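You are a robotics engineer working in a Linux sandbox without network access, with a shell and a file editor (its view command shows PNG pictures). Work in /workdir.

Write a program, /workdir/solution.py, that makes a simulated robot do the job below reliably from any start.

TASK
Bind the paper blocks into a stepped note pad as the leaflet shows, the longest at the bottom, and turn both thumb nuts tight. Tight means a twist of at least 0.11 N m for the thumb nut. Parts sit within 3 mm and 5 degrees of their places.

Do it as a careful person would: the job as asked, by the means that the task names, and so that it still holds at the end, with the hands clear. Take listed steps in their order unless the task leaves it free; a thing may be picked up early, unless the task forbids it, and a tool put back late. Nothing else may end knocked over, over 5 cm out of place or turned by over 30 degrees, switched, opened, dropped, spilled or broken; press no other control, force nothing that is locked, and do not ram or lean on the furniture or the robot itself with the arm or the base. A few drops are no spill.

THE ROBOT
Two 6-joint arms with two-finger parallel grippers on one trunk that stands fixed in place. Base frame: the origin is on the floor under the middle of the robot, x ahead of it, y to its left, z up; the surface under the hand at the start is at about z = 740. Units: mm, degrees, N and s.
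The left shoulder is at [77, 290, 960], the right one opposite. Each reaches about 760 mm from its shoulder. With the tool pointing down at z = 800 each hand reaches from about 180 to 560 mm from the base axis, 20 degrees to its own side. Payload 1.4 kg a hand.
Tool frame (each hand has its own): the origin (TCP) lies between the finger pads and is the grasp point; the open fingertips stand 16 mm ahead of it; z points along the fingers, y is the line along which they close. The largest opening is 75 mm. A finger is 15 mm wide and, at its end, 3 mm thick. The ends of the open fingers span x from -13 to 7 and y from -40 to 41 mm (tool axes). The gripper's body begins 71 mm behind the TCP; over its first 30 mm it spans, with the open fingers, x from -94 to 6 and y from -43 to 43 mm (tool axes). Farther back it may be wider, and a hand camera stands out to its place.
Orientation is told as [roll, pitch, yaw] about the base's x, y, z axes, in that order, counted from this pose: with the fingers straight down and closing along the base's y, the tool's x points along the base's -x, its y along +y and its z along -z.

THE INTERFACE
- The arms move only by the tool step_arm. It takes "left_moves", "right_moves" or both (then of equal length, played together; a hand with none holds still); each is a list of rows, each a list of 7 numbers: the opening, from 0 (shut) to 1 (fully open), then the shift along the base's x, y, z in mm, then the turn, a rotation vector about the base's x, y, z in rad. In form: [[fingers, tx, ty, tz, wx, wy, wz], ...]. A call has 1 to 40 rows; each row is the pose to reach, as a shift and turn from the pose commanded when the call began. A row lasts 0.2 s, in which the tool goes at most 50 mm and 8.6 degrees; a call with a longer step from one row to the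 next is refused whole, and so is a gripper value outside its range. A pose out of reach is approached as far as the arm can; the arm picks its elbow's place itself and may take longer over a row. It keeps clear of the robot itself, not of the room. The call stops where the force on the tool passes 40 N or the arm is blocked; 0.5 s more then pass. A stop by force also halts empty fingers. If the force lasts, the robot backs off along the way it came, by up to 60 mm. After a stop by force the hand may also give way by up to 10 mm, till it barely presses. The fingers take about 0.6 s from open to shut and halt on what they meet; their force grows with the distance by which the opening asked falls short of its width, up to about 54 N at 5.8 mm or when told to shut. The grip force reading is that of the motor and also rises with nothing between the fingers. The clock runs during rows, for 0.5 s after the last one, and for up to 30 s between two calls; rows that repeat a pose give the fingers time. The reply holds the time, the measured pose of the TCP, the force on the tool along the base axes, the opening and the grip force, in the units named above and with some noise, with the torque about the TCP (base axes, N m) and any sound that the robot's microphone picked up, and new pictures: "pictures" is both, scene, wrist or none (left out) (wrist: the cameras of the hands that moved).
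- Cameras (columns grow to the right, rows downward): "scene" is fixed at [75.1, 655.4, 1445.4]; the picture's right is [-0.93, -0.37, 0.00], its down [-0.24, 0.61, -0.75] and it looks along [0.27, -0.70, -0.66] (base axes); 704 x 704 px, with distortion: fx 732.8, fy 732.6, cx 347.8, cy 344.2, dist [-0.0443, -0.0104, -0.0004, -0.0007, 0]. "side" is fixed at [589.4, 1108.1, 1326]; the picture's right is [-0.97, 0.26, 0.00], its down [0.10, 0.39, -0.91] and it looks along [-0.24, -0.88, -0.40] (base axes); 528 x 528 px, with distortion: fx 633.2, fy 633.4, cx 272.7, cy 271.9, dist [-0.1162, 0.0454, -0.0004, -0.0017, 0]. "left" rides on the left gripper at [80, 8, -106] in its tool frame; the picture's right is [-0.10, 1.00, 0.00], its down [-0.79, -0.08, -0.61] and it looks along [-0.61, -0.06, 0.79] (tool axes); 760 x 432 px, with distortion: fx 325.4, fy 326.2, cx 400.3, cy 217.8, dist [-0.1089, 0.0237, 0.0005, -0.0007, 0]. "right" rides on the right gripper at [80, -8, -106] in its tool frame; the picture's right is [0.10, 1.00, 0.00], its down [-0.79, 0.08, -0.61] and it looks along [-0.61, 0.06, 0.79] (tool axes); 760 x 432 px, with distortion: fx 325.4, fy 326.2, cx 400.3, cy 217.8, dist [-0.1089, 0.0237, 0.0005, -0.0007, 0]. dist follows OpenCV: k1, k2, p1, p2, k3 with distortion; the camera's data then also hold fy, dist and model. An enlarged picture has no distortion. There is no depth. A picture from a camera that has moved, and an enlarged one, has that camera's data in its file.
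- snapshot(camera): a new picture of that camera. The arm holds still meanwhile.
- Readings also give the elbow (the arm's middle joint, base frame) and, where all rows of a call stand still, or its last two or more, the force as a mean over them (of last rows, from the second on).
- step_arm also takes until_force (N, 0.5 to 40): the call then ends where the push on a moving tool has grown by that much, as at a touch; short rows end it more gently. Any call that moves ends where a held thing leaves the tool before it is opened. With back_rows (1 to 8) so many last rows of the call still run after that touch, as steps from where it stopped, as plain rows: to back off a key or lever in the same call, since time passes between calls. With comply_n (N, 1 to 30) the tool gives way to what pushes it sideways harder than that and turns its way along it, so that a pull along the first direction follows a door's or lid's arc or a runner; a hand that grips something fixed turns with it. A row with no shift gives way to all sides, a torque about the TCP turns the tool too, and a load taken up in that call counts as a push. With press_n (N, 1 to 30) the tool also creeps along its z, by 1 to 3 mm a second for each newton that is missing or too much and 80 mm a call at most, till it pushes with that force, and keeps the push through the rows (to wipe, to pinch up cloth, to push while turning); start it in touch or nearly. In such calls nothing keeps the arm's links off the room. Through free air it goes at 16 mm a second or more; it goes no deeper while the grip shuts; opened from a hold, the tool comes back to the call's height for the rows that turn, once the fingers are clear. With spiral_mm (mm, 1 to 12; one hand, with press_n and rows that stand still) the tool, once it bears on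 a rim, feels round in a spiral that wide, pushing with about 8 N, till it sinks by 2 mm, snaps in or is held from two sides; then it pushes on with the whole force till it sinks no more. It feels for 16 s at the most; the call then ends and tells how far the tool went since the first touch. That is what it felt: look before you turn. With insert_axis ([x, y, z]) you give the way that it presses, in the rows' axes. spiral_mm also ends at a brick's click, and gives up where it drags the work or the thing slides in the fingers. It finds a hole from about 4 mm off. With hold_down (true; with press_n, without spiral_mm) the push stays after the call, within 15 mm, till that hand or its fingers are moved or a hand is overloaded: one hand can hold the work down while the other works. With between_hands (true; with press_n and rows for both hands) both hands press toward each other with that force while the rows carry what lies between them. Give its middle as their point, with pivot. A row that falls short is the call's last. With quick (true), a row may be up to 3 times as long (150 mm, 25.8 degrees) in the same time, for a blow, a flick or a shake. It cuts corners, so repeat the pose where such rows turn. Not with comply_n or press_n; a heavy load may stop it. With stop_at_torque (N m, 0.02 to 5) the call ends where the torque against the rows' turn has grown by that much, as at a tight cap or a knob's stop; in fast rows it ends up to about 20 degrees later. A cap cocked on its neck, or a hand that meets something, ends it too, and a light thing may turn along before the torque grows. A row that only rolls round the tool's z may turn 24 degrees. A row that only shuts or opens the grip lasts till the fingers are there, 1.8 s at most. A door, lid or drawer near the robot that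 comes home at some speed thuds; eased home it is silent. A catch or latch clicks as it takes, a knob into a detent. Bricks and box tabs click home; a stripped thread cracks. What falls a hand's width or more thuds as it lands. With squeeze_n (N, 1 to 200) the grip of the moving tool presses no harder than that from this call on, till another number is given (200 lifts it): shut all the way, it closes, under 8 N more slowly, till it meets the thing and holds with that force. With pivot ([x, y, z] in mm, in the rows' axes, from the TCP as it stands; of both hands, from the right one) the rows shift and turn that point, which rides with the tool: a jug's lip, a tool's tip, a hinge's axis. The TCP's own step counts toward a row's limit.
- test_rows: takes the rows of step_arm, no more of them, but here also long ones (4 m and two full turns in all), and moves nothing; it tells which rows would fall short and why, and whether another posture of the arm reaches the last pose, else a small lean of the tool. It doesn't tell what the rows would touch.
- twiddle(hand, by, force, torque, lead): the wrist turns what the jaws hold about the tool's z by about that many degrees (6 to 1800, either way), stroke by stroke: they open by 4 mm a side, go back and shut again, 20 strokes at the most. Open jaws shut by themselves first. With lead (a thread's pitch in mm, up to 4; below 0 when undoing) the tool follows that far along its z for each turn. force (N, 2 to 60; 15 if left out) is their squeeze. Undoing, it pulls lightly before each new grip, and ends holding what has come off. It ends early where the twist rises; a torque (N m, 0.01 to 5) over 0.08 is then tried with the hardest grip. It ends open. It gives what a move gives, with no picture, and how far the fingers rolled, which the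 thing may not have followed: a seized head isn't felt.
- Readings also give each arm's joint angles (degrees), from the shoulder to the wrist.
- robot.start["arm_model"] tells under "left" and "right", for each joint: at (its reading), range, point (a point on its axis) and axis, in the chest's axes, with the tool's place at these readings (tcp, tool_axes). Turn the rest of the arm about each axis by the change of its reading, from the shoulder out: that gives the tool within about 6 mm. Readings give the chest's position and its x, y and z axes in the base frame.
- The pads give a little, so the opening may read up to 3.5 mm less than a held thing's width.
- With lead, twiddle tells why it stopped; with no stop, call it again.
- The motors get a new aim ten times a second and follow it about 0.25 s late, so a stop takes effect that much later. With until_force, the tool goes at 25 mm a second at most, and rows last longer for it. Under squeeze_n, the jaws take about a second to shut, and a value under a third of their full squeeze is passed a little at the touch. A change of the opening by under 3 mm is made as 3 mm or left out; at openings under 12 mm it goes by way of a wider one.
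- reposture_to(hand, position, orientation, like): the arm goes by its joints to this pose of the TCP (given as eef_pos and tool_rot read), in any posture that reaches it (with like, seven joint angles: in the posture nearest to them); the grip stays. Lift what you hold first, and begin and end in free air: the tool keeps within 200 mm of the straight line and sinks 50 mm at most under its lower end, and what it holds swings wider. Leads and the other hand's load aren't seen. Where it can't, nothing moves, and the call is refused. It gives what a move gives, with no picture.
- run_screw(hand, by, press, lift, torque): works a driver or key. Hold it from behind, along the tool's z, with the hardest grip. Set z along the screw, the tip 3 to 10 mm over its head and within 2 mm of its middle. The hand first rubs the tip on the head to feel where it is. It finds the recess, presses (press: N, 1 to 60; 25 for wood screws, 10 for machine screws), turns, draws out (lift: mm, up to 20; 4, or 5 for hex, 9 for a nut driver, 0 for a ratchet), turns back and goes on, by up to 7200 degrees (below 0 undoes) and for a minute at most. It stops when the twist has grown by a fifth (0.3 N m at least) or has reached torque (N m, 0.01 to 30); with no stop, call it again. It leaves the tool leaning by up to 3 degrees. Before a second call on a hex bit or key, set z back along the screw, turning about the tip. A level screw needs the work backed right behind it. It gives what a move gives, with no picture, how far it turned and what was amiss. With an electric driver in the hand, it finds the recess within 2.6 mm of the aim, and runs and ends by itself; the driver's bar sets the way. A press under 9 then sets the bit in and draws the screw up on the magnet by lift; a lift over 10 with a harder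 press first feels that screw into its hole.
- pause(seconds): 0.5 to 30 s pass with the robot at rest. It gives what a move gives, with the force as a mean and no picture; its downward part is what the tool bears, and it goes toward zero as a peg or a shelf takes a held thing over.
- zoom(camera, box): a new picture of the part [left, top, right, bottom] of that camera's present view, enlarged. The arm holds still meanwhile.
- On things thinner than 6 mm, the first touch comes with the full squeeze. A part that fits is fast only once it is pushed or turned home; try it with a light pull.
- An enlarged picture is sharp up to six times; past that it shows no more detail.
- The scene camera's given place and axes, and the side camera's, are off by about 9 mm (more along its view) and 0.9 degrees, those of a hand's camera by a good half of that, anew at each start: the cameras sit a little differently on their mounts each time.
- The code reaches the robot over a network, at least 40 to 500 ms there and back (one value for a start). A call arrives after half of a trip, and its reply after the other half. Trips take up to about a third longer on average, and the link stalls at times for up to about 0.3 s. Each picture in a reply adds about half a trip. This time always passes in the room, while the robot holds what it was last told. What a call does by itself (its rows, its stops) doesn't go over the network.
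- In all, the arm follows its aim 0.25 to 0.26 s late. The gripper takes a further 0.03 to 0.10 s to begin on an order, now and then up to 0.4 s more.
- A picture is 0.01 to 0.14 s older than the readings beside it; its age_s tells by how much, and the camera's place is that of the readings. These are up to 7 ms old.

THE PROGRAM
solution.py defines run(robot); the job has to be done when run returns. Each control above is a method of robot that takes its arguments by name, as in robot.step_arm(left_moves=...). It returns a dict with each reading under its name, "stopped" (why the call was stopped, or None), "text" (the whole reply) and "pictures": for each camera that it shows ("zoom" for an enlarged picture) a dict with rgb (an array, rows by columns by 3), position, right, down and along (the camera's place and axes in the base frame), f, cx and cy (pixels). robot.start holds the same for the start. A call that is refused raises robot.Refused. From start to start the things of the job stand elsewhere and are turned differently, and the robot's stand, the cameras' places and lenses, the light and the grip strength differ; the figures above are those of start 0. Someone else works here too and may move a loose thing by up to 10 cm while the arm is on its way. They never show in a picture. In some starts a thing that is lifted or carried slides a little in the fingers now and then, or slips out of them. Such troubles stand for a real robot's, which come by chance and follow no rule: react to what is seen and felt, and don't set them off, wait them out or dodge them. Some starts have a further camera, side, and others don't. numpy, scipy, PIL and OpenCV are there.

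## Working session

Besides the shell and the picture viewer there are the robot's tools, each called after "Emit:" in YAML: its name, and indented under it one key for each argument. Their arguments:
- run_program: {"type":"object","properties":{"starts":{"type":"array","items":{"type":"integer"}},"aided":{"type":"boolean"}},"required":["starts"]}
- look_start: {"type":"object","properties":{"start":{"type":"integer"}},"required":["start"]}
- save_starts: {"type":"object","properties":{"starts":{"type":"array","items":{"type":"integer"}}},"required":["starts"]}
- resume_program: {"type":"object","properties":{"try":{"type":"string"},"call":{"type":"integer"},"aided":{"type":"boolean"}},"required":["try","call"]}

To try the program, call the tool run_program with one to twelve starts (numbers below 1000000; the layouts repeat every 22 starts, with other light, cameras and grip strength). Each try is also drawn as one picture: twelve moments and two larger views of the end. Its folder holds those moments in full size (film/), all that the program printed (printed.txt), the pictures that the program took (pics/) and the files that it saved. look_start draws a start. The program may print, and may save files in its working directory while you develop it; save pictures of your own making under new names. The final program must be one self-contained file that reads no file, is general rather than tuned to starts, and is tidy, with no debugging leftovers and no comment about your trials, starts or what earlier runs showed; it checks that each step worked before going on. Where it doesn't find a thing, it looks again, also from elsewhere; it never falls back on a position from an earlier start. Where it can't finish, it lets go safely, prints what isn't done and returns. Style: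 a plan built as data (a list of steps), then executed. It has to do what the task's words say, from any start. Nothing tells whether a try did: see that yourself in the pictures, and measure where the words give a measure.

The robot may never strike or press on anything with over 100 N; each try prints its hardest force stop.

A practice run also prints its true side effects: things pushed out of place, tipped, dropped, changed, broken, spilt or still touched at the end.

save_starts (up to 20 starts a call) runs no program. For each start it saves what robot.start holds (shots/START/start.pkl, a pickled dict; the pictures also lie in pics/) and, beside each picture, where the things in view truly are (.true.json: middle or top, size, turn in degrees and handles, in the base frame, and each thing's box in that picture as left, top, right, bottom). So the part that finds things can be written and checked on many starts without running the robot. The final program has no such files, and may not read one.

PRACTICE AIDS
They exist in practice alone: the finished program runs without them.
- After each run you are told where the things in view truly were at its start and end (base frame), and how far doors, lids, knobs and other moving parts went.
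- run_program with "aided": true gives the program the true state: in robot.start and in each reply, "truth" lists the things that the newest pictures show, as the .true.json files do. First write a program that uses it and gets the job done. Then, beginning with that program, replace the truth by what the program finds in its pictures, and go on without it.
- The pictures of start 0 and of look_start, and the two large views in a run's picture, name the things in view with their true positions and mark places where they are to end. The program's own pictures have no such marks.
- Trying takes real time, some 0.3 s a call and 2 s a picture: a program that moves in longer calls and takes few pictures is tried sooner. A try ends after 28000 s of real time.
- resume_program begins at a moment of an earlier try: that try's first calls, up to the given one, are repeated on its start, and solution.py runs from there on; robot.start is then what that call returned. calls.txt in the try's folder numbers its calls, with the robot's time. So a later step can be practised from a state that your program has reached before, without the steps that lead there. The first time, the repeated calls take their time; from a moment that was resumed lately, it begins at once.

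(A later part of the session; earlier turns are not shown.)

```bash
cd /workdir; ls; ls src dev runs; wc -l src/*.py dev/*.py; cat solution.py
```

```text
dev
pics
runs
shots
solution.py
src
start0
tab.py
dev:
__pycache__
build.py
cal.pkl
cal1.py
cal2.py
cal3.py
cam.py
coarse.py
dv.py
edge.py
fing.py
fing2.py
finger.pkl
fr.py
h.py
jig.py
kin.py
mont.py
par.pkl
sol.py
t1.py
t2.py
t3.py

runs:
002_start1
004_start3
005_start1
006_start21
006_start8
007_start1
008_start1
009_start1
010_start1
011_start1
012_start1
013_start1
014_start1
015_start1
015_start14
015_start2
015_start5
016_start1
017_start1
018_start1

src:
a_geom.py
b_arm.py
c_view.py
d_jig.py
e_hand.py
f_parts.py
h_job.py
    67 src/a_geom.py
   193 src/b_arm.py
   185 src/c_view.py
    87 src/d_jig.py
    69 src/e_hand.py
   134 src/f_parts.py
    92 src/h_job.py
     4 dev/build.py
    18 dev/cal1.py
    44 dev/cal2.py
    42 dev/cal3.py
    34 dev/cam.py
    38 dev/coarse.py
   108 dev/dv.py
    61 dev/edge.py
    20 dev/fing.py
    66 dev/fing2.py
    11 dev/fr.py
    34 dev/h.py
    23 dev/jig.py
    40 dev/kin.py
    10 dev/mont.py
   827 dev/sol.py
    12 dev/t1.py
    16 dev/t2.py
    10 dev/t3.py
  2245 total
import sys; sys.path.insert(0,'/workdir/dev')
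from dv import *
def run(robot):
    job=truejob(1)
    L,R=Hand(robot,'left',job),Hand(robot,'right',job)
    R.go(tool((-200,-270,200))); h=L; log=[]
    def call(tag,rows):
        begin=h.chain(h.aim)[0]
        r=robot.step_arm(left_moves=[[1.,*map(float,x)] for x in rows],pictures='none'); h.read(r); m0=h.motors.copy()
        h.aim=h.solve(moved(begin,np.array(rows[-1])),h.aim,h.chain)[0]
        r=robot.pause(seconds=2); h.read(r)
        J=np.degrees(h.chain(h.motors)[1]); tau=J[:3].T@np.array(r['left_wrist_force'])/1000+J[3:].T@np.array(r['left_torque'])
        log.append((tag,h.aim.copy(),m0,h.motors.copy(),tau))
    e=np.eye(6)
    for tilt in (28,14):
        h.go(tool((-20,0,130),0,20),tool((10,0,90),0,tilt)); call('arrive',[e[0]*0])
        for a in (.01,.3,1):
            for k in range(2): call('zig%g'%a,[e[0]*a*(i%2==0) for i in range(20)])
        for k in range(8): call('x+1',[e[0]])
        for k in range(8): call('x-1',[-e[0]])
        for k in range(6): call('x+1slow',[e[0]*(i+1)/10 for i in range(10)])
    pickle.dump(log,open('log.pkl','wb'))
    with open('log.txt','w') as f:
        for t,a,m0,m,tau in log: print(t,'q3 %.1f'%m[2],'lag',a-m,'tau',tau,'late %.2f'%abs(m-m0).max(),file=f)
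```

```bash
cd /workdir; cat src/a_geom.py src/b_arm.py
```

```text
import cv2
import numpy as np
from scipy.optimize import minimize
from scipy.spatial.transform import Rotation

# ---------------------------------------------------------------- geometry

X, Y, Z = np.eye(3)
DOWN = np.diag([-1.0, 1.0, -1.0])           # tool axes at roll = pitch = yaw = 0
inv, norm, rad = np.linalg.inv, np.linalg.norm, np.radians


def rot(vector):
    return cv2.Rodrigues(np.asarray(vector, float))[0]


def rotvec(matrix):
    return Rotation.from_matrix(matrix).as_rotvec()


def frame(axes=np.eye(3), origin=(0, 0, 0)):
    pose = np.eye(4)
    pose[:3, :3], pose[:3, 3] = axes, origin
    return pose


def flat(origin, yaw=0.0):
    return frame(rot(Z * rad(yaw)), origin)


def tool(origin, yaw=0.0, tilt=0.0):
    """Tool pose with the fingers leaning forward by tilt about their closing line."""
    return frame(rot(Z * rad(yaw)) @ rot(-Y * rad(tilt)) @ DOWN, origin)


def twist(x):
    return frame(rot(x[3:6]), x[:3])


def shifted(pose, shift):
    return frame(origin=shift) @ pose


def apply(pose, points):
    return np.asarray(points, float) @ pose[:3, :3].T + pose[:3, 3]


def offset(goal, pose):
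    """Shift and rotation vector, in the outer axes, that take pose to goal."""
    return np.r_[goal[:3, 3] - pose[:3, 3], rotvec(goal[:3, :3] @ pose[:3, :3].T)]


def moved(pose, step):
    return frame(rot(step[3:]) @ pose[:3, :3], pose[:3, 3] + step[:3])


def yaw_of(pose):
    """Heading of a pose's y axis from the outer y axis, in degrees."""
    return np.degrees(np.arctan2(-pose[0, 1], pose[1, 1]))


def lean_of(pose):
    return np.degrees(np.arccos(np.clip(pose[2, 2], -1, 1)))


def wrap(angle, period=360.0):
    return (angle + period / 2) % period - period / 2


# ---------------------------------------------------------------- arms

class Trouble(Exception):
    """A step did not work."""


class Arm:
    """One arm, moved in the job frame.

    The readings are off by joint offsets, sag and backlash; a Kalman filter learns these from the
    pictures. Friction makes each joint trail its aim, so the aim is set ahead by what was last seen.
    """
    JOINTS = [0, 1, 3, 4, 5, 6]
    FRICTION = np.array([0.17, 0.55, 0.25, 0.35, 0.35, 0.3])
    OFFSET, SAG, BASE, FLANGE, BACKLASH, DRIFT = (slice(6 * k, 6 * k + 6) for k in range(6))
    SPREAD = np.r_[[2.0] * 6, [1.0] * 6, [12.0] * 3, [0.015] * 3, [2.0] * 3, [0.008] * 3, [0.08] * 6, [0.06] * 6]

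    def __init__(self, robot, name, job):
        start, model = robot.start, robot.start["arm_model"][name]
        chest = frame(np.array(start["chest axes"]).T, start["chest position"])
        self.robot, self.name, self.to_job = robot, name, inv(job)
        self.way = 1 if name == "left" else -1
        self.rest = np.array(model["at"])[self.JOINTS]
        self.low, self.high = np.array(model["range"])[self.JOINTS].T
        self.points = apply(chest, np.array(model["point"])[self.JOINTS])
        self.axes = np.array(model["axis"])[self.JOINTS] @ chest[:3, :3].T
        self.axes /= norm(self.axes, axis=1)[:, None]
        self.tip = chest @ frame(rot(rotvec(np.array(model["tool_axes"]).T)), model["tcp"])
        self.errors, self.doubt = np.zeros(len(self.SPREAD)), np.diag(self.SPREAD ** 2)
        self.errors[self.BACKLASH][0] = 0.1
        self.side = np.zeros(6)                     # the way each joint last went, -1 to 1
        self.trail = np.array([-self.FRICTION, self.FRICTION])
        self.motors = np.array(start[name + "_joint angles"])[self.JOINTS]
        self.read(start)
        self.aim, self.grip = self.motors.copy(), 1.0
        self.mount = inv(self.read_pose) @ camera_pose(start["pictures"][name])
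        self.read_mount = self.mount.copy()

    def chain(self, angles, pose=np.eye(4)):
        axes, points = np.empty((6, 3)), np.empty((6, 3))
        for k in range(6):
            axes[k], points[k] = pose[:3, :3] @ self.axes[k], apply(pose, self.points[k])
            turn = rot(self.axes[k] * rad(angles[k] - self.rest[k]))
            pose = pose @ frame(turn, self.points[k] - turn @ self.points[k])
        pose = pose @ self.tip
        return pose, rad(np.c_[np.cross(axes, pose[:3, 3] - points), axes].T)

    def loads(self, angles):
        """Roughly how hard the hand's weight turns each joint."""
        pose, jacobian = self.chain(angles)
        return -np.degrees(jacobian[2] + np.cross(jacobian[3:].T, pose[:3, :3] @ (-44, 0, -110))[:, 2]) / 200

    def model(self, angles):
        """True tool pose in the job frame at these link angles, and its Jacobian."""
        e = self.errors
        true = angles + e[self.OFFSET] + e[self.SAG] * self.loads(angles) + e[self.DRIFT]
        pose, jacobian = self.chain(true, self.to_job @ twist(e[self.BASE]))
        return pose @ twist(e[self.FLANGE]), jacobian

    def solve(self, goal, angles=None, model=None, margin=1.5):
        """Joint angles for a pose, and by how much they miss it."""
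        angles = (self.angles if angles is None else angles).copy()
        weight = np.array([1, 1, 1, 200, 200, 200])
        for _ in range(25):
            pose, jacobian = (model or self.model)(angles)
            miss, jacobian = offset(goal, pose) * weight, jacobian * weight[:, None]
            if norm(miss) < 0.02:
                break
            step = np.linalg.solve(jacobian.T @ jacobian + 1e-3 * min(norm(miss), 50) * np.eye(6), jacobian.T @ miss)
            new = np.clip(angles + step / max(1, abs(step).max() / 20), self.low + margin, self.high - margin)
            if abs(new - angles).max() < 0.002:
                break
            angles = new
        return angles, norm(miss)

    @property
    def angles(self):
        return self.motors - self.errors[self.BACKLASH] * self.side

    @property
    def pose(self):
        return self.model(self.angles)[0]

    def read(self, reply):
        self.reply = reply
        turn = Rotation.from_euler("xyz", reply[self.name + "_tool_rot"], degrees=True).as_matrix()
        self.read_pose = frame(turn @ DOWN, reply[self.name + "_eef_pos"])
        self.opening = reply[self.name + "_opening"]
        guess = np.array(reply[self.name + "_joint angles"])[self.JOINTS]
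        motors = self.solve(self.read_pose, guess, self.chain, margin=-5)[0]
        keep = np.ones(len(self.SPREAD))
        keep[self.DRIFT] = np.exp(-0.02 - norm(motors - self.motors) / 25)
        self.errors *= keep
        self.doubt = self.doubt * np.outer(keep, keep) + np.diag((1 - keep ** 2) * self.SPREAD ** 2)
        self.motors = motors

    def sensitivity(self):
        """How the tool's pose depends on the errors."""
        pose, jacobian = self.model(self.angles)
        base, turn = self.to_job, pose[:3, :3]
        swing = np.c_[np.cross(base[:3, :3].T, pose[:3, 3] - base[:3, 3]), base[:3, :3].T].T
        return np.c_[jacobian, jacobian * self.loads(self.angles), np.r_[base[:3, :3], np.zeros((3, 3))], swing,
                     np.kron(np.eye(2), turn), -jacobian * self.side, jacobian]

    def learn(self, pose, spread):
        """Take in a measured tool pose with its covariance."""
        first = self.errors.copy()
        for _ in range(3):
            slope = self.sensitivity()
            gain = self.doubt @ slope.T @ inv(slope @ self.doubt @ slope.T + spread)
            self.errors = first + gain @ (offset(pose, self.pose) + slope @ (self.errors - first))
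        self.doubt -= gain @ slope @ self.doubt
        self.doubt = (self.doubt + self.doubt.T) / 2

    def play(self, path, grips=None, free=True, pictures="none", **options):
        """Run through joint angles, one a row, in one call. free: nothing but friction holds the arm back."""
        grips = [self.grip] * len(path) if grips is None else grips
        begin, last, side, rows = self.chain(self.aim)[0], self.angles, self.side, []
        aim, gone = self.motors + self.trail.mean(0), np.zeros(6, bool)
        for angles, grip in zip(path, grips):
            going = abs(angles - last) > 0.01
            side, gone = np.where(going, np.sign(angles - last), side), gone | going
            ahead = np.where(side > 0, self.trail[1], self.trail[0]) + self.errors[self.BACKLASH] * side
            aim, last = np.where(going, angles + ahead, aim), np.where(going, angles, last)
            rows.append([float(grip), *map(float, offset(self.chain(aim)[0], begin))])
        reply = self.robot.step_arm(**{self.name + "_moves": rows}, pictures=pictures, **options)
        self.read(reply)
        self.aim, self.grip, self.side = aim, grips[-1], side
        if reply["stopped"]:
            self.aim = self.motors.copy()
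        elif free:
            short = 0.4 * np.clip(last - self.angles, -0.6, 0.6) * gone
            self.trail += np.array([np.where(side > 0, 0.2, 1), np.where(side > 0, 1, 0.2)]) * short
        return reply

    def fingers(self, opening, **options):
        """Open or shut the fingers, with the arm at rest."""
        self.grip = opening / 75
        self.read(self.robot.step_arm(**{self.name + "_moves": [[self.grip] + [0.0] * 6] * 4}, pictures="none", **options))

    def nudge(self, point, target, step=2.5, **options):
        """Bring a point that rides with the tool to a nearby target, with the wrist held as it is."""
        path, angles, begin = [], self.angles, apply(self.pose, point)
        count = int(norm(target - begin) / step) + 1
        for part in np.arange(1, count + 1) / count:
            for _ in range(2):
                pose, jacobian = self.model(angles)
                lever = jacobian[:3, :3] + np.cross(jacobian[3:, :3].T, pose[:3, :3] @ point).T
                miss = begin + part * (target - begin) - apply(pose, point)
                angles = angles + np.r_[np.linalg.solve(lever, miss), 0, 0, 0]
            path.append(angles)
        idle = np.r_[abs(angles - self.angles)[:3] * norm(lever, axis=0) < 0.15, [True] * 3]
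        return self.play([np.where(idle, self.angles, angles) for angles in path], **options)

    def settle(self, goal, point=np.zeros(3), within=(0.6, 0.6, 1.0), degrees=0.8, tries=6):
        """Correct the pose till a point that rides with the tool is where the goal puts it."""
        for attempt in range(tries):
            if attempt < 2 and np.degrees(norm(offset(goal, self.pose)[3:])) > degrees:
                self.go(goal)
            elif (abs(apply(goal, point) - apply(self.pose, point)) > within).any():
                self.nudge(point, apply(goal, point))
            else:
                return True
        return False

    def line(self, goals, step=40.0, turn=7.0, soft=True):
        """Joint angles along straight lines through the goals, slowing toward the end."""
        path, pose, angles = [], self.pose, self.angles
        for index, goal in enumerate(goals):
            change = offset(goal, pose)
            count = int(np.ceil(max(norm(change[:3]) / step, np.degrees(norm(change[3:])) / turn, 1e-3)))
            parts = list(np.arange(1, count + 1) / count)
            if soft and index == len(goals) - 1:
                size = max(norm(change[:3]), 300 * norm(change[3:]), 1e-3)
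                parts[-1:] = [1 - left / size for left in (8, 2.5, 0.7) if left < 0.6 * size / count] + [1]
            for part in parts:
                angles, miss = self.solve(moved(pose, change * part), angles)
                if miss > (1.0 if part == 1 and index == len(goals) - 1 else 15.0):
                    raise Trouble(f"the {self.name} hand cannot reach there")
                path.append(angles)
            pose = goal
        return path

    def go(self, *goals, grip=None, step=40.0, turn=7.0, **options):
        path = self.line(goals, step, turn)
        for first in range(0, len(path), 40):
            rows = path[first:first + 40]
            reply = self.play(rows, None if grip is None else [grip] * len(rows), **options)
            if reply["stopped"]:
                break
        return reply
```

```bash
cd /workdir; cat src/c_view.py src/d_jig.py src/e_hand.py
```

```text
# ---------------------------------------------------------------- pictures

def camera_pose(shot):
    return frame(rot(rotvec(np.array([shot["right"], shot["down"], shot["along"]]).T)), shot["position"])


class View:
    """A picture with its lens and its camera's pose in the job frame."""

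    def __init__(self, shot, pose):
        self.rgb, self.pose = shot["rgb"], pose
        self.focal = np.array([shot["f"], shot.get("fy", shot["f"])], float)
        self.centre = np.array([shot["cx"], shot["cy"]], float)
        self.dist = np.array(shot.get("dist", np.zeros(5)), float)
        self.image = cv2.GaussianBlur(self.rgb.astype(np.float32), (0, 0), 0.7)
        self.free = np.ones(self.rgb.shape[:2], np.uint8)       # zero where the hand is in the way
        self.free[:3] = self.free[-3:] = self.free[:, :3] = self.free[:, -3:] = 0

    def project(self, points, pose=None):
        pose = self.pose if pose is None else pose
        local = (np.asarray(points, float) - pose[:3, 3]) @ pose[:3, :3]
        depth = np.maximum(local[..., 2], 1e-3)
        x, y = local[..., 0] / depth, local[..., 1] / depth
        k1, k2, p1, p2, k3 = self.dist
        r2 = np.minimum(x * x + y * y, 3.0)
        gain = 1 + r2 * (k1 + r2 * (k2 + r2 * k3))
        bent = np.stack([x * gain + 2 * p1 * x * y + p2 * (r2 + 2 * x * x),
                         y * gain + p1 * (r2 + 2 * y * y) + 2 * p2 * x * y], -1)
        return np.clip(bent * self.focal + self.centre, -2e4, 2e4)

    def sample(self, pixels, image=None, method=cv2.INTER_LINEAR):
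        shape = pixels.shape[:-1]
        grid = pixels.reshape(shape[0], -1, 2).astype(np.float32)
        values = cv2.remap(self.image if image is None else image, grid, None, method)
        return values.reshape(shape + values.shape[2:])

    def shows(self, pixels):
        return self.sample(pixels, self.free, cv2.INTER_NEAREST) > 0

    def cover(self, points, grow=5):
        """Leave out what lies behind the hull of these points."""
        ahead = (points - self.pose[:3, 3]) @ self.pose[:3, 2] > 5
        if ahead.sum() > 2:
            hull = cv2.convexHull(self.project(points[ahead]).astype(np.int32))
            cv2.fillConvexPoly(self.free, hull, 0)
            cv2.polylines(self.free, [hull], True, 0, 2 * grow)


# An edge is a row of: point, direction, kind.
STEP, RIDGE, DARK_LEFT = 0, 1, 2


def segment(a, b, spacing, kind=STEP, trim=1.0):
    a, b = np.array(a, float), np.array(b, float)
    length = norm(b - a)
    count = max(1, round(length / spacing))
    places = trim + (length - 2 * trim) * (np.arange(count) + 0.5) / count
    return np.c_[a + np.outer(places, b - a) / length, np.tile((b - a) / length, (count, 1)), np.full(count, kind)]


def ring(centre, radius, count):
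    angle = (np.arange(count) + 0.5) * 2 * np.pi / count
    out = np.c_[np.cos(angle), np.sin(angle), np.zeros(count)]
    return np.c_[centre + radius * out, np.cross(Z, out), np.full(count, STEP)]


def corners(box):
    return np.array([(x, y, z) for z in box[4:6] for x, y in
                     ((box[0], box[2]), (box[1], box[2]), (box[1], box[3]), (box[0], box[3]))], float)


def box_edges(box, spacing):
    c = corners(box)
    return np.vstack([segment(c[level + k], c[level + (k + 1) % 4], spacing) for level in (0, 4) for k in range(4)])


def flanks(centre, radius, low, high, eye, spacing):
    """The two outlines of an upright cylinder as seen from the eye."""
    toward = np.r_[eye[:2] - centre[:2], 0]
    lean = min(radius / norm(toward), 0.9)
    toward /= norm(toward)
    places = [np.r_[centre[:2], 0] + radius * (lean * toward + way * np.sqrt(1 - lean ** 2) * np.cross(Z, toward))
              for way in (1, -1)]
    return np.vstack([segment(place + Z * low, place + Z * high, spacing, trim=0.3) for place in places])


def hidden(points, eye, boxes):
    boxes = np.array(boxes, float).reshape(-1, 6)
    sight = eye - points
    sight = np.where(abs(sight) < 1e-6, 1e-6, sight)[:, None]
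    a, b = (boxes[:, 0::2] + 0.15 - points[:, None]) / sight, (boxes[:, 1::2] - 0.15 - points[:, None]) / sight
    enter, leave = np.minimum(a, b).max(2), np.maximum(a, b).min(2)
    return ((enter < leave) & (leave > 0) & (enter < 1)).any(1)


def edge_peaks(view, edges, camera, reach):
    """Across each edge: where the picture changes most, and how clearly."""
    at = view.project(edges[:, :3], camera)
    along = view.project(edges[:, :3] + 0.1 * edges[:, 3:6], camera) - at
    along /= norm(along, axis=1)[:, None] + 1e-9
    across, steps = np.c_[-along[:, 1], along[:, 0]], np.arange(-reach - 2, reach + 2.01, 0.5)
    line = at[:, None] + steps[None, :, None] * across[:, None]
    colour = sum(view.sample(line + k * along[:, None], method=cv2.INTER_CUBIC) for k in (-1.5, 0, 1.5)) / 3
    grey = colour.mean(2)
    level = cv2.blur(grey, (17, 1))[:, 4:-4] + 20
    change = colour[:, 5:-3] - colour[:, 3:-5]
    before, here, after = grey[:, :-8], grey[:, 4:-4], grey[:, 8:]
    ridge = 0.9 * (2 * here - before - after) * (here > np.maximum(before, after))
    kind = edges[:, 6:7]
    response = np.where(kind == STEP, norm(change, axis=2), np.where(kind == RIDGE, ridge, -1.7 * change.mean(2)))
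    a, b, c = response[:, :-2], response[:, 1:-1], response[:, 2:]
    peak = (b > a) & (b >= c)
    places = steps[5:-5] + 0.25 * (a - c) / np.where(peak, a - 2 * b + c, -1) * peak
    contrast = b / level[:, 1:-1]
    return at, across, places, peak * (contrast > 0.03) * contrast ** 2 / (contrast ** 2 + 0.08 ** 2)


def fit_edges(sights, pose, prior, widths, expected=None):
    """Fit a body's pose to its edges in some views.

    sights: pairs of a view and the edges (in the body's frame) to look for in it; prior: covariance
    of the pose about the expected one, in the body's frame; widths: search widths in pixels, wide
    to narrow. Returns the pose, the information gained, and the share of edges that were found.
    """
    expected, trust = pose if expected is None else expected, inv(prior)
    probes = np.array([0.1, 0.1, 0.1, 0.001, 0.001, 0.001])
    for width in widths:
        found = []
        for view, edges in sights:
            camera = inv(pose) @ view.pose
            edges = edges[view.shows(view.project(edges[:, :3], camera))]
            if len(edges):
                at, across, places, weights = edge_peaks(view, edges, camera, int(2.5 * width) + 2)
                slope = [((view.project(edges[:, :3], inv(twist(probe)) @ camera) - at) * across).sum(1)
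                         for probe in np.diag(probes)]
                found.append((np.array(slope).T / probes, places, weights))
        if not found:
            return expected, np.zeros((6, 6)), 0.0
        slope, places, weights = map(np.vstack, zip(*found))
        away, change = offset(inv(expected) @ pose, np.eye(4)), np.zeros(6)
        for _ in range(6):
            pull = weights * np.exp(-0.5 * ((places - (slope @ change)[:, None]) / width) ** 2)
            mass = pull.sum(1)
            target, sure = (pull * places).sum(1) / (mass + 1e-9), mass / (mass + 0.15)
            scaled = slope.T * sure / (2 * width) ** 2
            change = np.linalg.solve(scaled @ slope + trust, scaled @ target - trust @ away)
        pose = pose @ twist(change)
    return pose, scaled @ slope, float(np.mean(sure * (abs(target - slope @ change) < width)))


def carried(pose):
    """Matrix that turns a small twist in this pose's own frame into one about the outer origin."""
    turn = pose[:3, :3]
    return np.block([[turn, np.cross(pose[:3, 3], turn.T).T], [np.zeros((3, 3)), turn]])


def spread_of(shift, turn):
    """Covariance of a pose from standard deviations in mm and degrees."""
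    return np.diag(np.r_[np.broadcast_to(shift, 3), rad(np.broadcast_to(turn, 3))] ** 2)


# ---------------------------------------------------------------- the gripper as its own camera sees it

FINGER = np.array([(-47.9, 0.2, -45), (-27.0, 0.2, -15), (-20.0, 0.2, 0), (-5.7, 0.2, 16), (5.2, 0.2, 16),
                   (5.2, 3.0, 16), (4.8, 6.6, -2.9), (4.6, 8.2, -10.8), (3.9, 23.1, -45)])
FINGER_ROOT = np.array([(5, 0, -72), (5, 26, -55), (5, 12, -72), (-60, 0, -60)])
PALM = (-94, 6, -45, 45, -72, -57)


def finger(points, opening, way):
    return (points + Y * opening / 2) * (1, way, 1)


def finger_edges(opening):
    outlines = [finger(FINGER, opening, way)[::way] for way in (1, -1)]
    return np.vstack([segment(a, b, 1.2, DARK_LEFT, 0.6) for line in outlines for a, b in zip(line, line[1:])])


def cover_hand(view, pose, opening):
    for way in (1, -1):
        for points in (FINGER[1:-1], np.r_[FINGER[[0, 1, -2, -1]], FINGER_ROOT, [(5, 0, -12)]]):
            view.cover(apply(pose, finger(points, opening, way)), 4)
    view.cover(apply(pose, corners(PALM)))


# ---------------------------------------------------------------- the jig
# Job frame: origin on the table under the middle of the back board, x toward the posts, z up.

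MAT, MAT_TOP, TABLE_FRONT = (-183, 106, -330, 330), 0.85, -203
RACK, RACK_TOP, RAIL_TOP, RAILS = (-143, 80, 68, 304), 4, 14, (72, 19, -74, -89, -128)
BOARD = (-72, 72, -30, 30, 0, 8)
POST_X, POST_Y, POST_TOP, POST_RADIUS = 59, 20, 46, 2.4


def jig_boxes():
    boxes = [BOARD]
    for way in (1, -1):
        span = sorted((way * RACK[2], way * RACK[3]))
        boxes += [(*RACK[:2], *span, 0, RACK_TOP)] + [(x - 3, x + 3, *span, RACK_TOP, RAIL_TOP) for x in RAILS]
        boxes += [(-40, 40, *sorted((way * 30.4, way * 41.5)), 0, 7.6), (*sorted((way * 72.4, way * 83.5)), -20, 20, 0, 7.6)]
    return boxes


def jig_lines():
    outline = corners((*MAT, MAT_TOP, MAT_TOP))[:4]
    lines = [box_edges(box, 4 if abs(box[2]) < 60 else 8) for box in JIG_BOXES]
    lines += [segment(outline[k - 1], outline[k], 8) for k in range(4)]
    lines += [segment((TABLE_FRONT, -400, 0), (TABLE_FRONT, 400, 0), 10)]
    lines += [segment((x, -315, MAT_TOP), (x, 315, MAT_TOP), 6, RIDGE) for x in np.arange(-158.4, 93, 50)]
    lines += [segment((-167, y, MAT_TOP), (93, y, MAT_TOP), 6, RIDGE) for y in np.arange(-285.2, 315, 50)]
    return np.vstack(lines)


JIG_BOXES = jig_boxes()
JIG_LINES = jig_lines()


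def jig_edges(eye, things=()):
    """The jig's edges that the eye sees past the jig itself and past things, given as (pose, box)."""
    posts = [flanks(np.array([POST_X, y]), POST_RADIUS, 10, 39, eye, 3) for y in (POST_Y, -POST_Y)]
    edges = np.vstack([JIG_LINES] + posts)
    edges = edges[~hidden(edges[:, :3], eye, JIG_BOXES)]
    for pose, box in things:
        grown = np.array(box) + (-1.5, 1.5, -1.5, 1.5, -1, 1)
        edges = edges[~hidden(apply(inv(pose), edges[:, :3]), apply(inv(pose), eye), grown)]
    return edges


def jig_pattern():
    """Points on the jig, each with whether it is wood (or paper) rather than dark mat."""
    x, y = (g.ravel() for g in np.meshgrid(np.arange(-198, 100, 7.0), np.arange(-343, 346, 7.0)))
    raised = np.any([(x > b[0]) & (x < b[1]) & (y > b[2]) & (y < b[3]) for b in JIG_BOXES], 0)
    wood = raised | (x < MAT[0]) | (abs(y) > MAT[3])
    keep = (x < 60) | (abs(y) < RACK[2])
    return np.c_[x, y, 6.0 * raised][keep], wood[keep] * 1.0


PATTERN, PATTERN_WOOD = jig_pattern()


def pattern_matcher(view, blur):
    """A function that tells how well the jig's pattern of wood and mat fits a camera pose."""
    colour = cv2.GaussianBlur(view.image, (0, 0), 1) + 8
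    vivid = np.ptp(colour, axis=2) / colour.max(2)
    warm = np.maximum((colour[..., 0] - colour[..., 2]) / (colour[..., 0] + colour[..., 2]), vivid - 0.45)
    free = view.free.astype(np.float32)
    warm = cv2.GaussianBlur(warm.clip(-0.2, 0.25) * free, (0, 0), blur) / (cv2.GaussianBlur(free, (0, 0), blur) + 1e-3)
    layers = np.dstack([warm, free])

    def match(pose):
        value, seen = view.sample(view.project(PATTERN, pose)[None], layers)[0].T
        weight = seen / np.maximum(((PATTERN - pose[:3, 3]) ** 2).sum(1), 1)
        weight /= weight.sum() + 1e-12
        a, b = value - weight @ value, PATTERN_WOOD - weight @ PATTERN_WOOD
        return weight @ (a * b) / np.sqrt((weight @ a ** 2) * (weight @ b ** 2) + 1e-12) * min(1, 5 * seen.mean())
    return match


def align_roughly(view):
    """Turn and shift a hand camera's pose till the jig's pattern fits."""
    turns = rad(np.arange(-8, 8.1, 2))
    best = max((view.pose @ twist(np.r_[0, 0, 0, a, b, c]) for a in turns for b in turns for c in turns[1:-1]),
               key=pattern_matcher(view, 5))
    scale = np.array([4, 4, 4, 0.012, 0.012, 0.012])
    for blur in (4, 2):
        match = pattern_matcher(view, blur)
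        fit = minimize(lambda x: 2e-4 * x @ x - match(best @ twist(x * scale)), np.zeros(6), method="Powell",
                       options=dict(xtol=0.05, ftol=1e-3))
        best = best @ twist(fit.x * scale)
    return best, -fit.fun


# ---------------------------------------------------------------- an arm with its camera

FOUND = 0.4          # share of a body's edges that must be seen


class Hand(Arm):
    """An arm that finds itself in the job frame with its own camera."""

    def view_of(self, shot):
        pose = self.pose
        view = View(shot, pose @ self.mount @ inv(self.read_mount) @ inv(self.read_pose) @ camera_pose(shot))
        cover_hand(view, pose, self.opening)
        return view

    def snapshot(self):
        return self.robot.snapshot(camera=self.name)["pictures"][self.name]

    def enlarge(self, view, points, margin=12):
        """An enlarged picture of where these points lie in the view."""
        pixels = view.project(points)
        size = np.array(view.rgb.shape[1::-1], float)
        middle = (pixels.min(0) + pixels.max(0)) / 2
        half = size / 2 * np.clip(((np.ptp(pixels, axis=0) + 2 * margin) / size).max(), 1 / 6, 1)
        middle = np.clip(middle, half, size - half)
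        box = [int(round(v)) for v in (*(middle - half), *(middle + half))]
        return self.robot.zoom(camera=self.name, box=box)["pictures"]["zoom"]

    def find_fingers(self, shot):
        """Find how the camera sits on the hand, from the outline of the fingers."""
        view, edges = View(shot, self.mount), finger_edges(self.opening)
        grey = cv2.GaussianBlur(np.log(view.image.mean(2) + 10), (0, 0), 1.5)
        along = view.project(edges[:, :3] + 0.1 * edges[:, 3:6]) - view.project(edges[:, :3])
        across = 2 * np.c_[-along[:, 1], along[:, 0]] / norm(along, axis=1)[:, None]

        def contrast(pose):
            at = view.project(edges[:, :3], pose)
            return np.clip(view.sample((at - across)[None], grey) - view.sample((at + across)[None], grey), -0.3, 0.5).mean()

        steps = np.arange(-10, 10.1, 1)
        view.pose = max((self.mount @ frame(origin=(a, b, 1.5 * c)) for a in steps for b in steps for c in steps[1::3]),
                        key=contrast)
        prior = carried(view.pose) @ spread_of((5, 5, 8), 0.5) @ carried(view.pose).T
        pose, _, _ = fit_edges([(view, edges)], np.eye(4), prior, (2, 1.5, 1, 0.7))
        close = self.enlarge(view, apply(pose, edges[edges[:, 2] > -20, :3]))
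        close = View(close, view.pose @ inv(camera_pose(shot)) @ camera_pose(close))
        pose, _, share = fit_edges([(view, edges), (close, edges)], pose, prior, (2, 1.5, 1.5), np.eye(4))
        if share > 0.55:
            self.mount = inv(pose) @ view.pose
        return share

    def locate(self, shots, things=(), rough=False):
        """Learn where the hand truly is from the jig in its pictures. Returns the views and the share of edges found."""
        views = [self.view_of(shot) for shot in shots]
        pose, slope = self.pose, self.sensitivity()
        to_job = carried(frame(origin=pose[:3, 3]))
        prior = to_job @ (slope @ self.doubt @ slope.T) @ to_job.T * 4
        guess = views[0].pose @ inv(align_roughly(views[0])[0]) if rough else np.eye(4)
        edges = jig_edges(apply(inv(guess), views[0].pose[:3, 3]), things)
        widths = (4, 3, 2, 1.5, 1, 0.7, 0.7)
        seen, information, share = fit_edges([(views[0], edges)], guess, prior, widths, np.eye(4))
        if len(views) > 1:
            seen, information, _ = fit_edges([(view, edges) for view in views], seen, prior, widths[3:], np.eye(4))
        if share > FOUND:
            self.learn(inv(seen) @ pose, inv(to_job.T @ information @ to_job + inv(spread_of(50, 20))) + spread_of(0.05, 0.02))
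            for view in views:
                view.pose = inv(seen) @ view.pose
        return views, share
```

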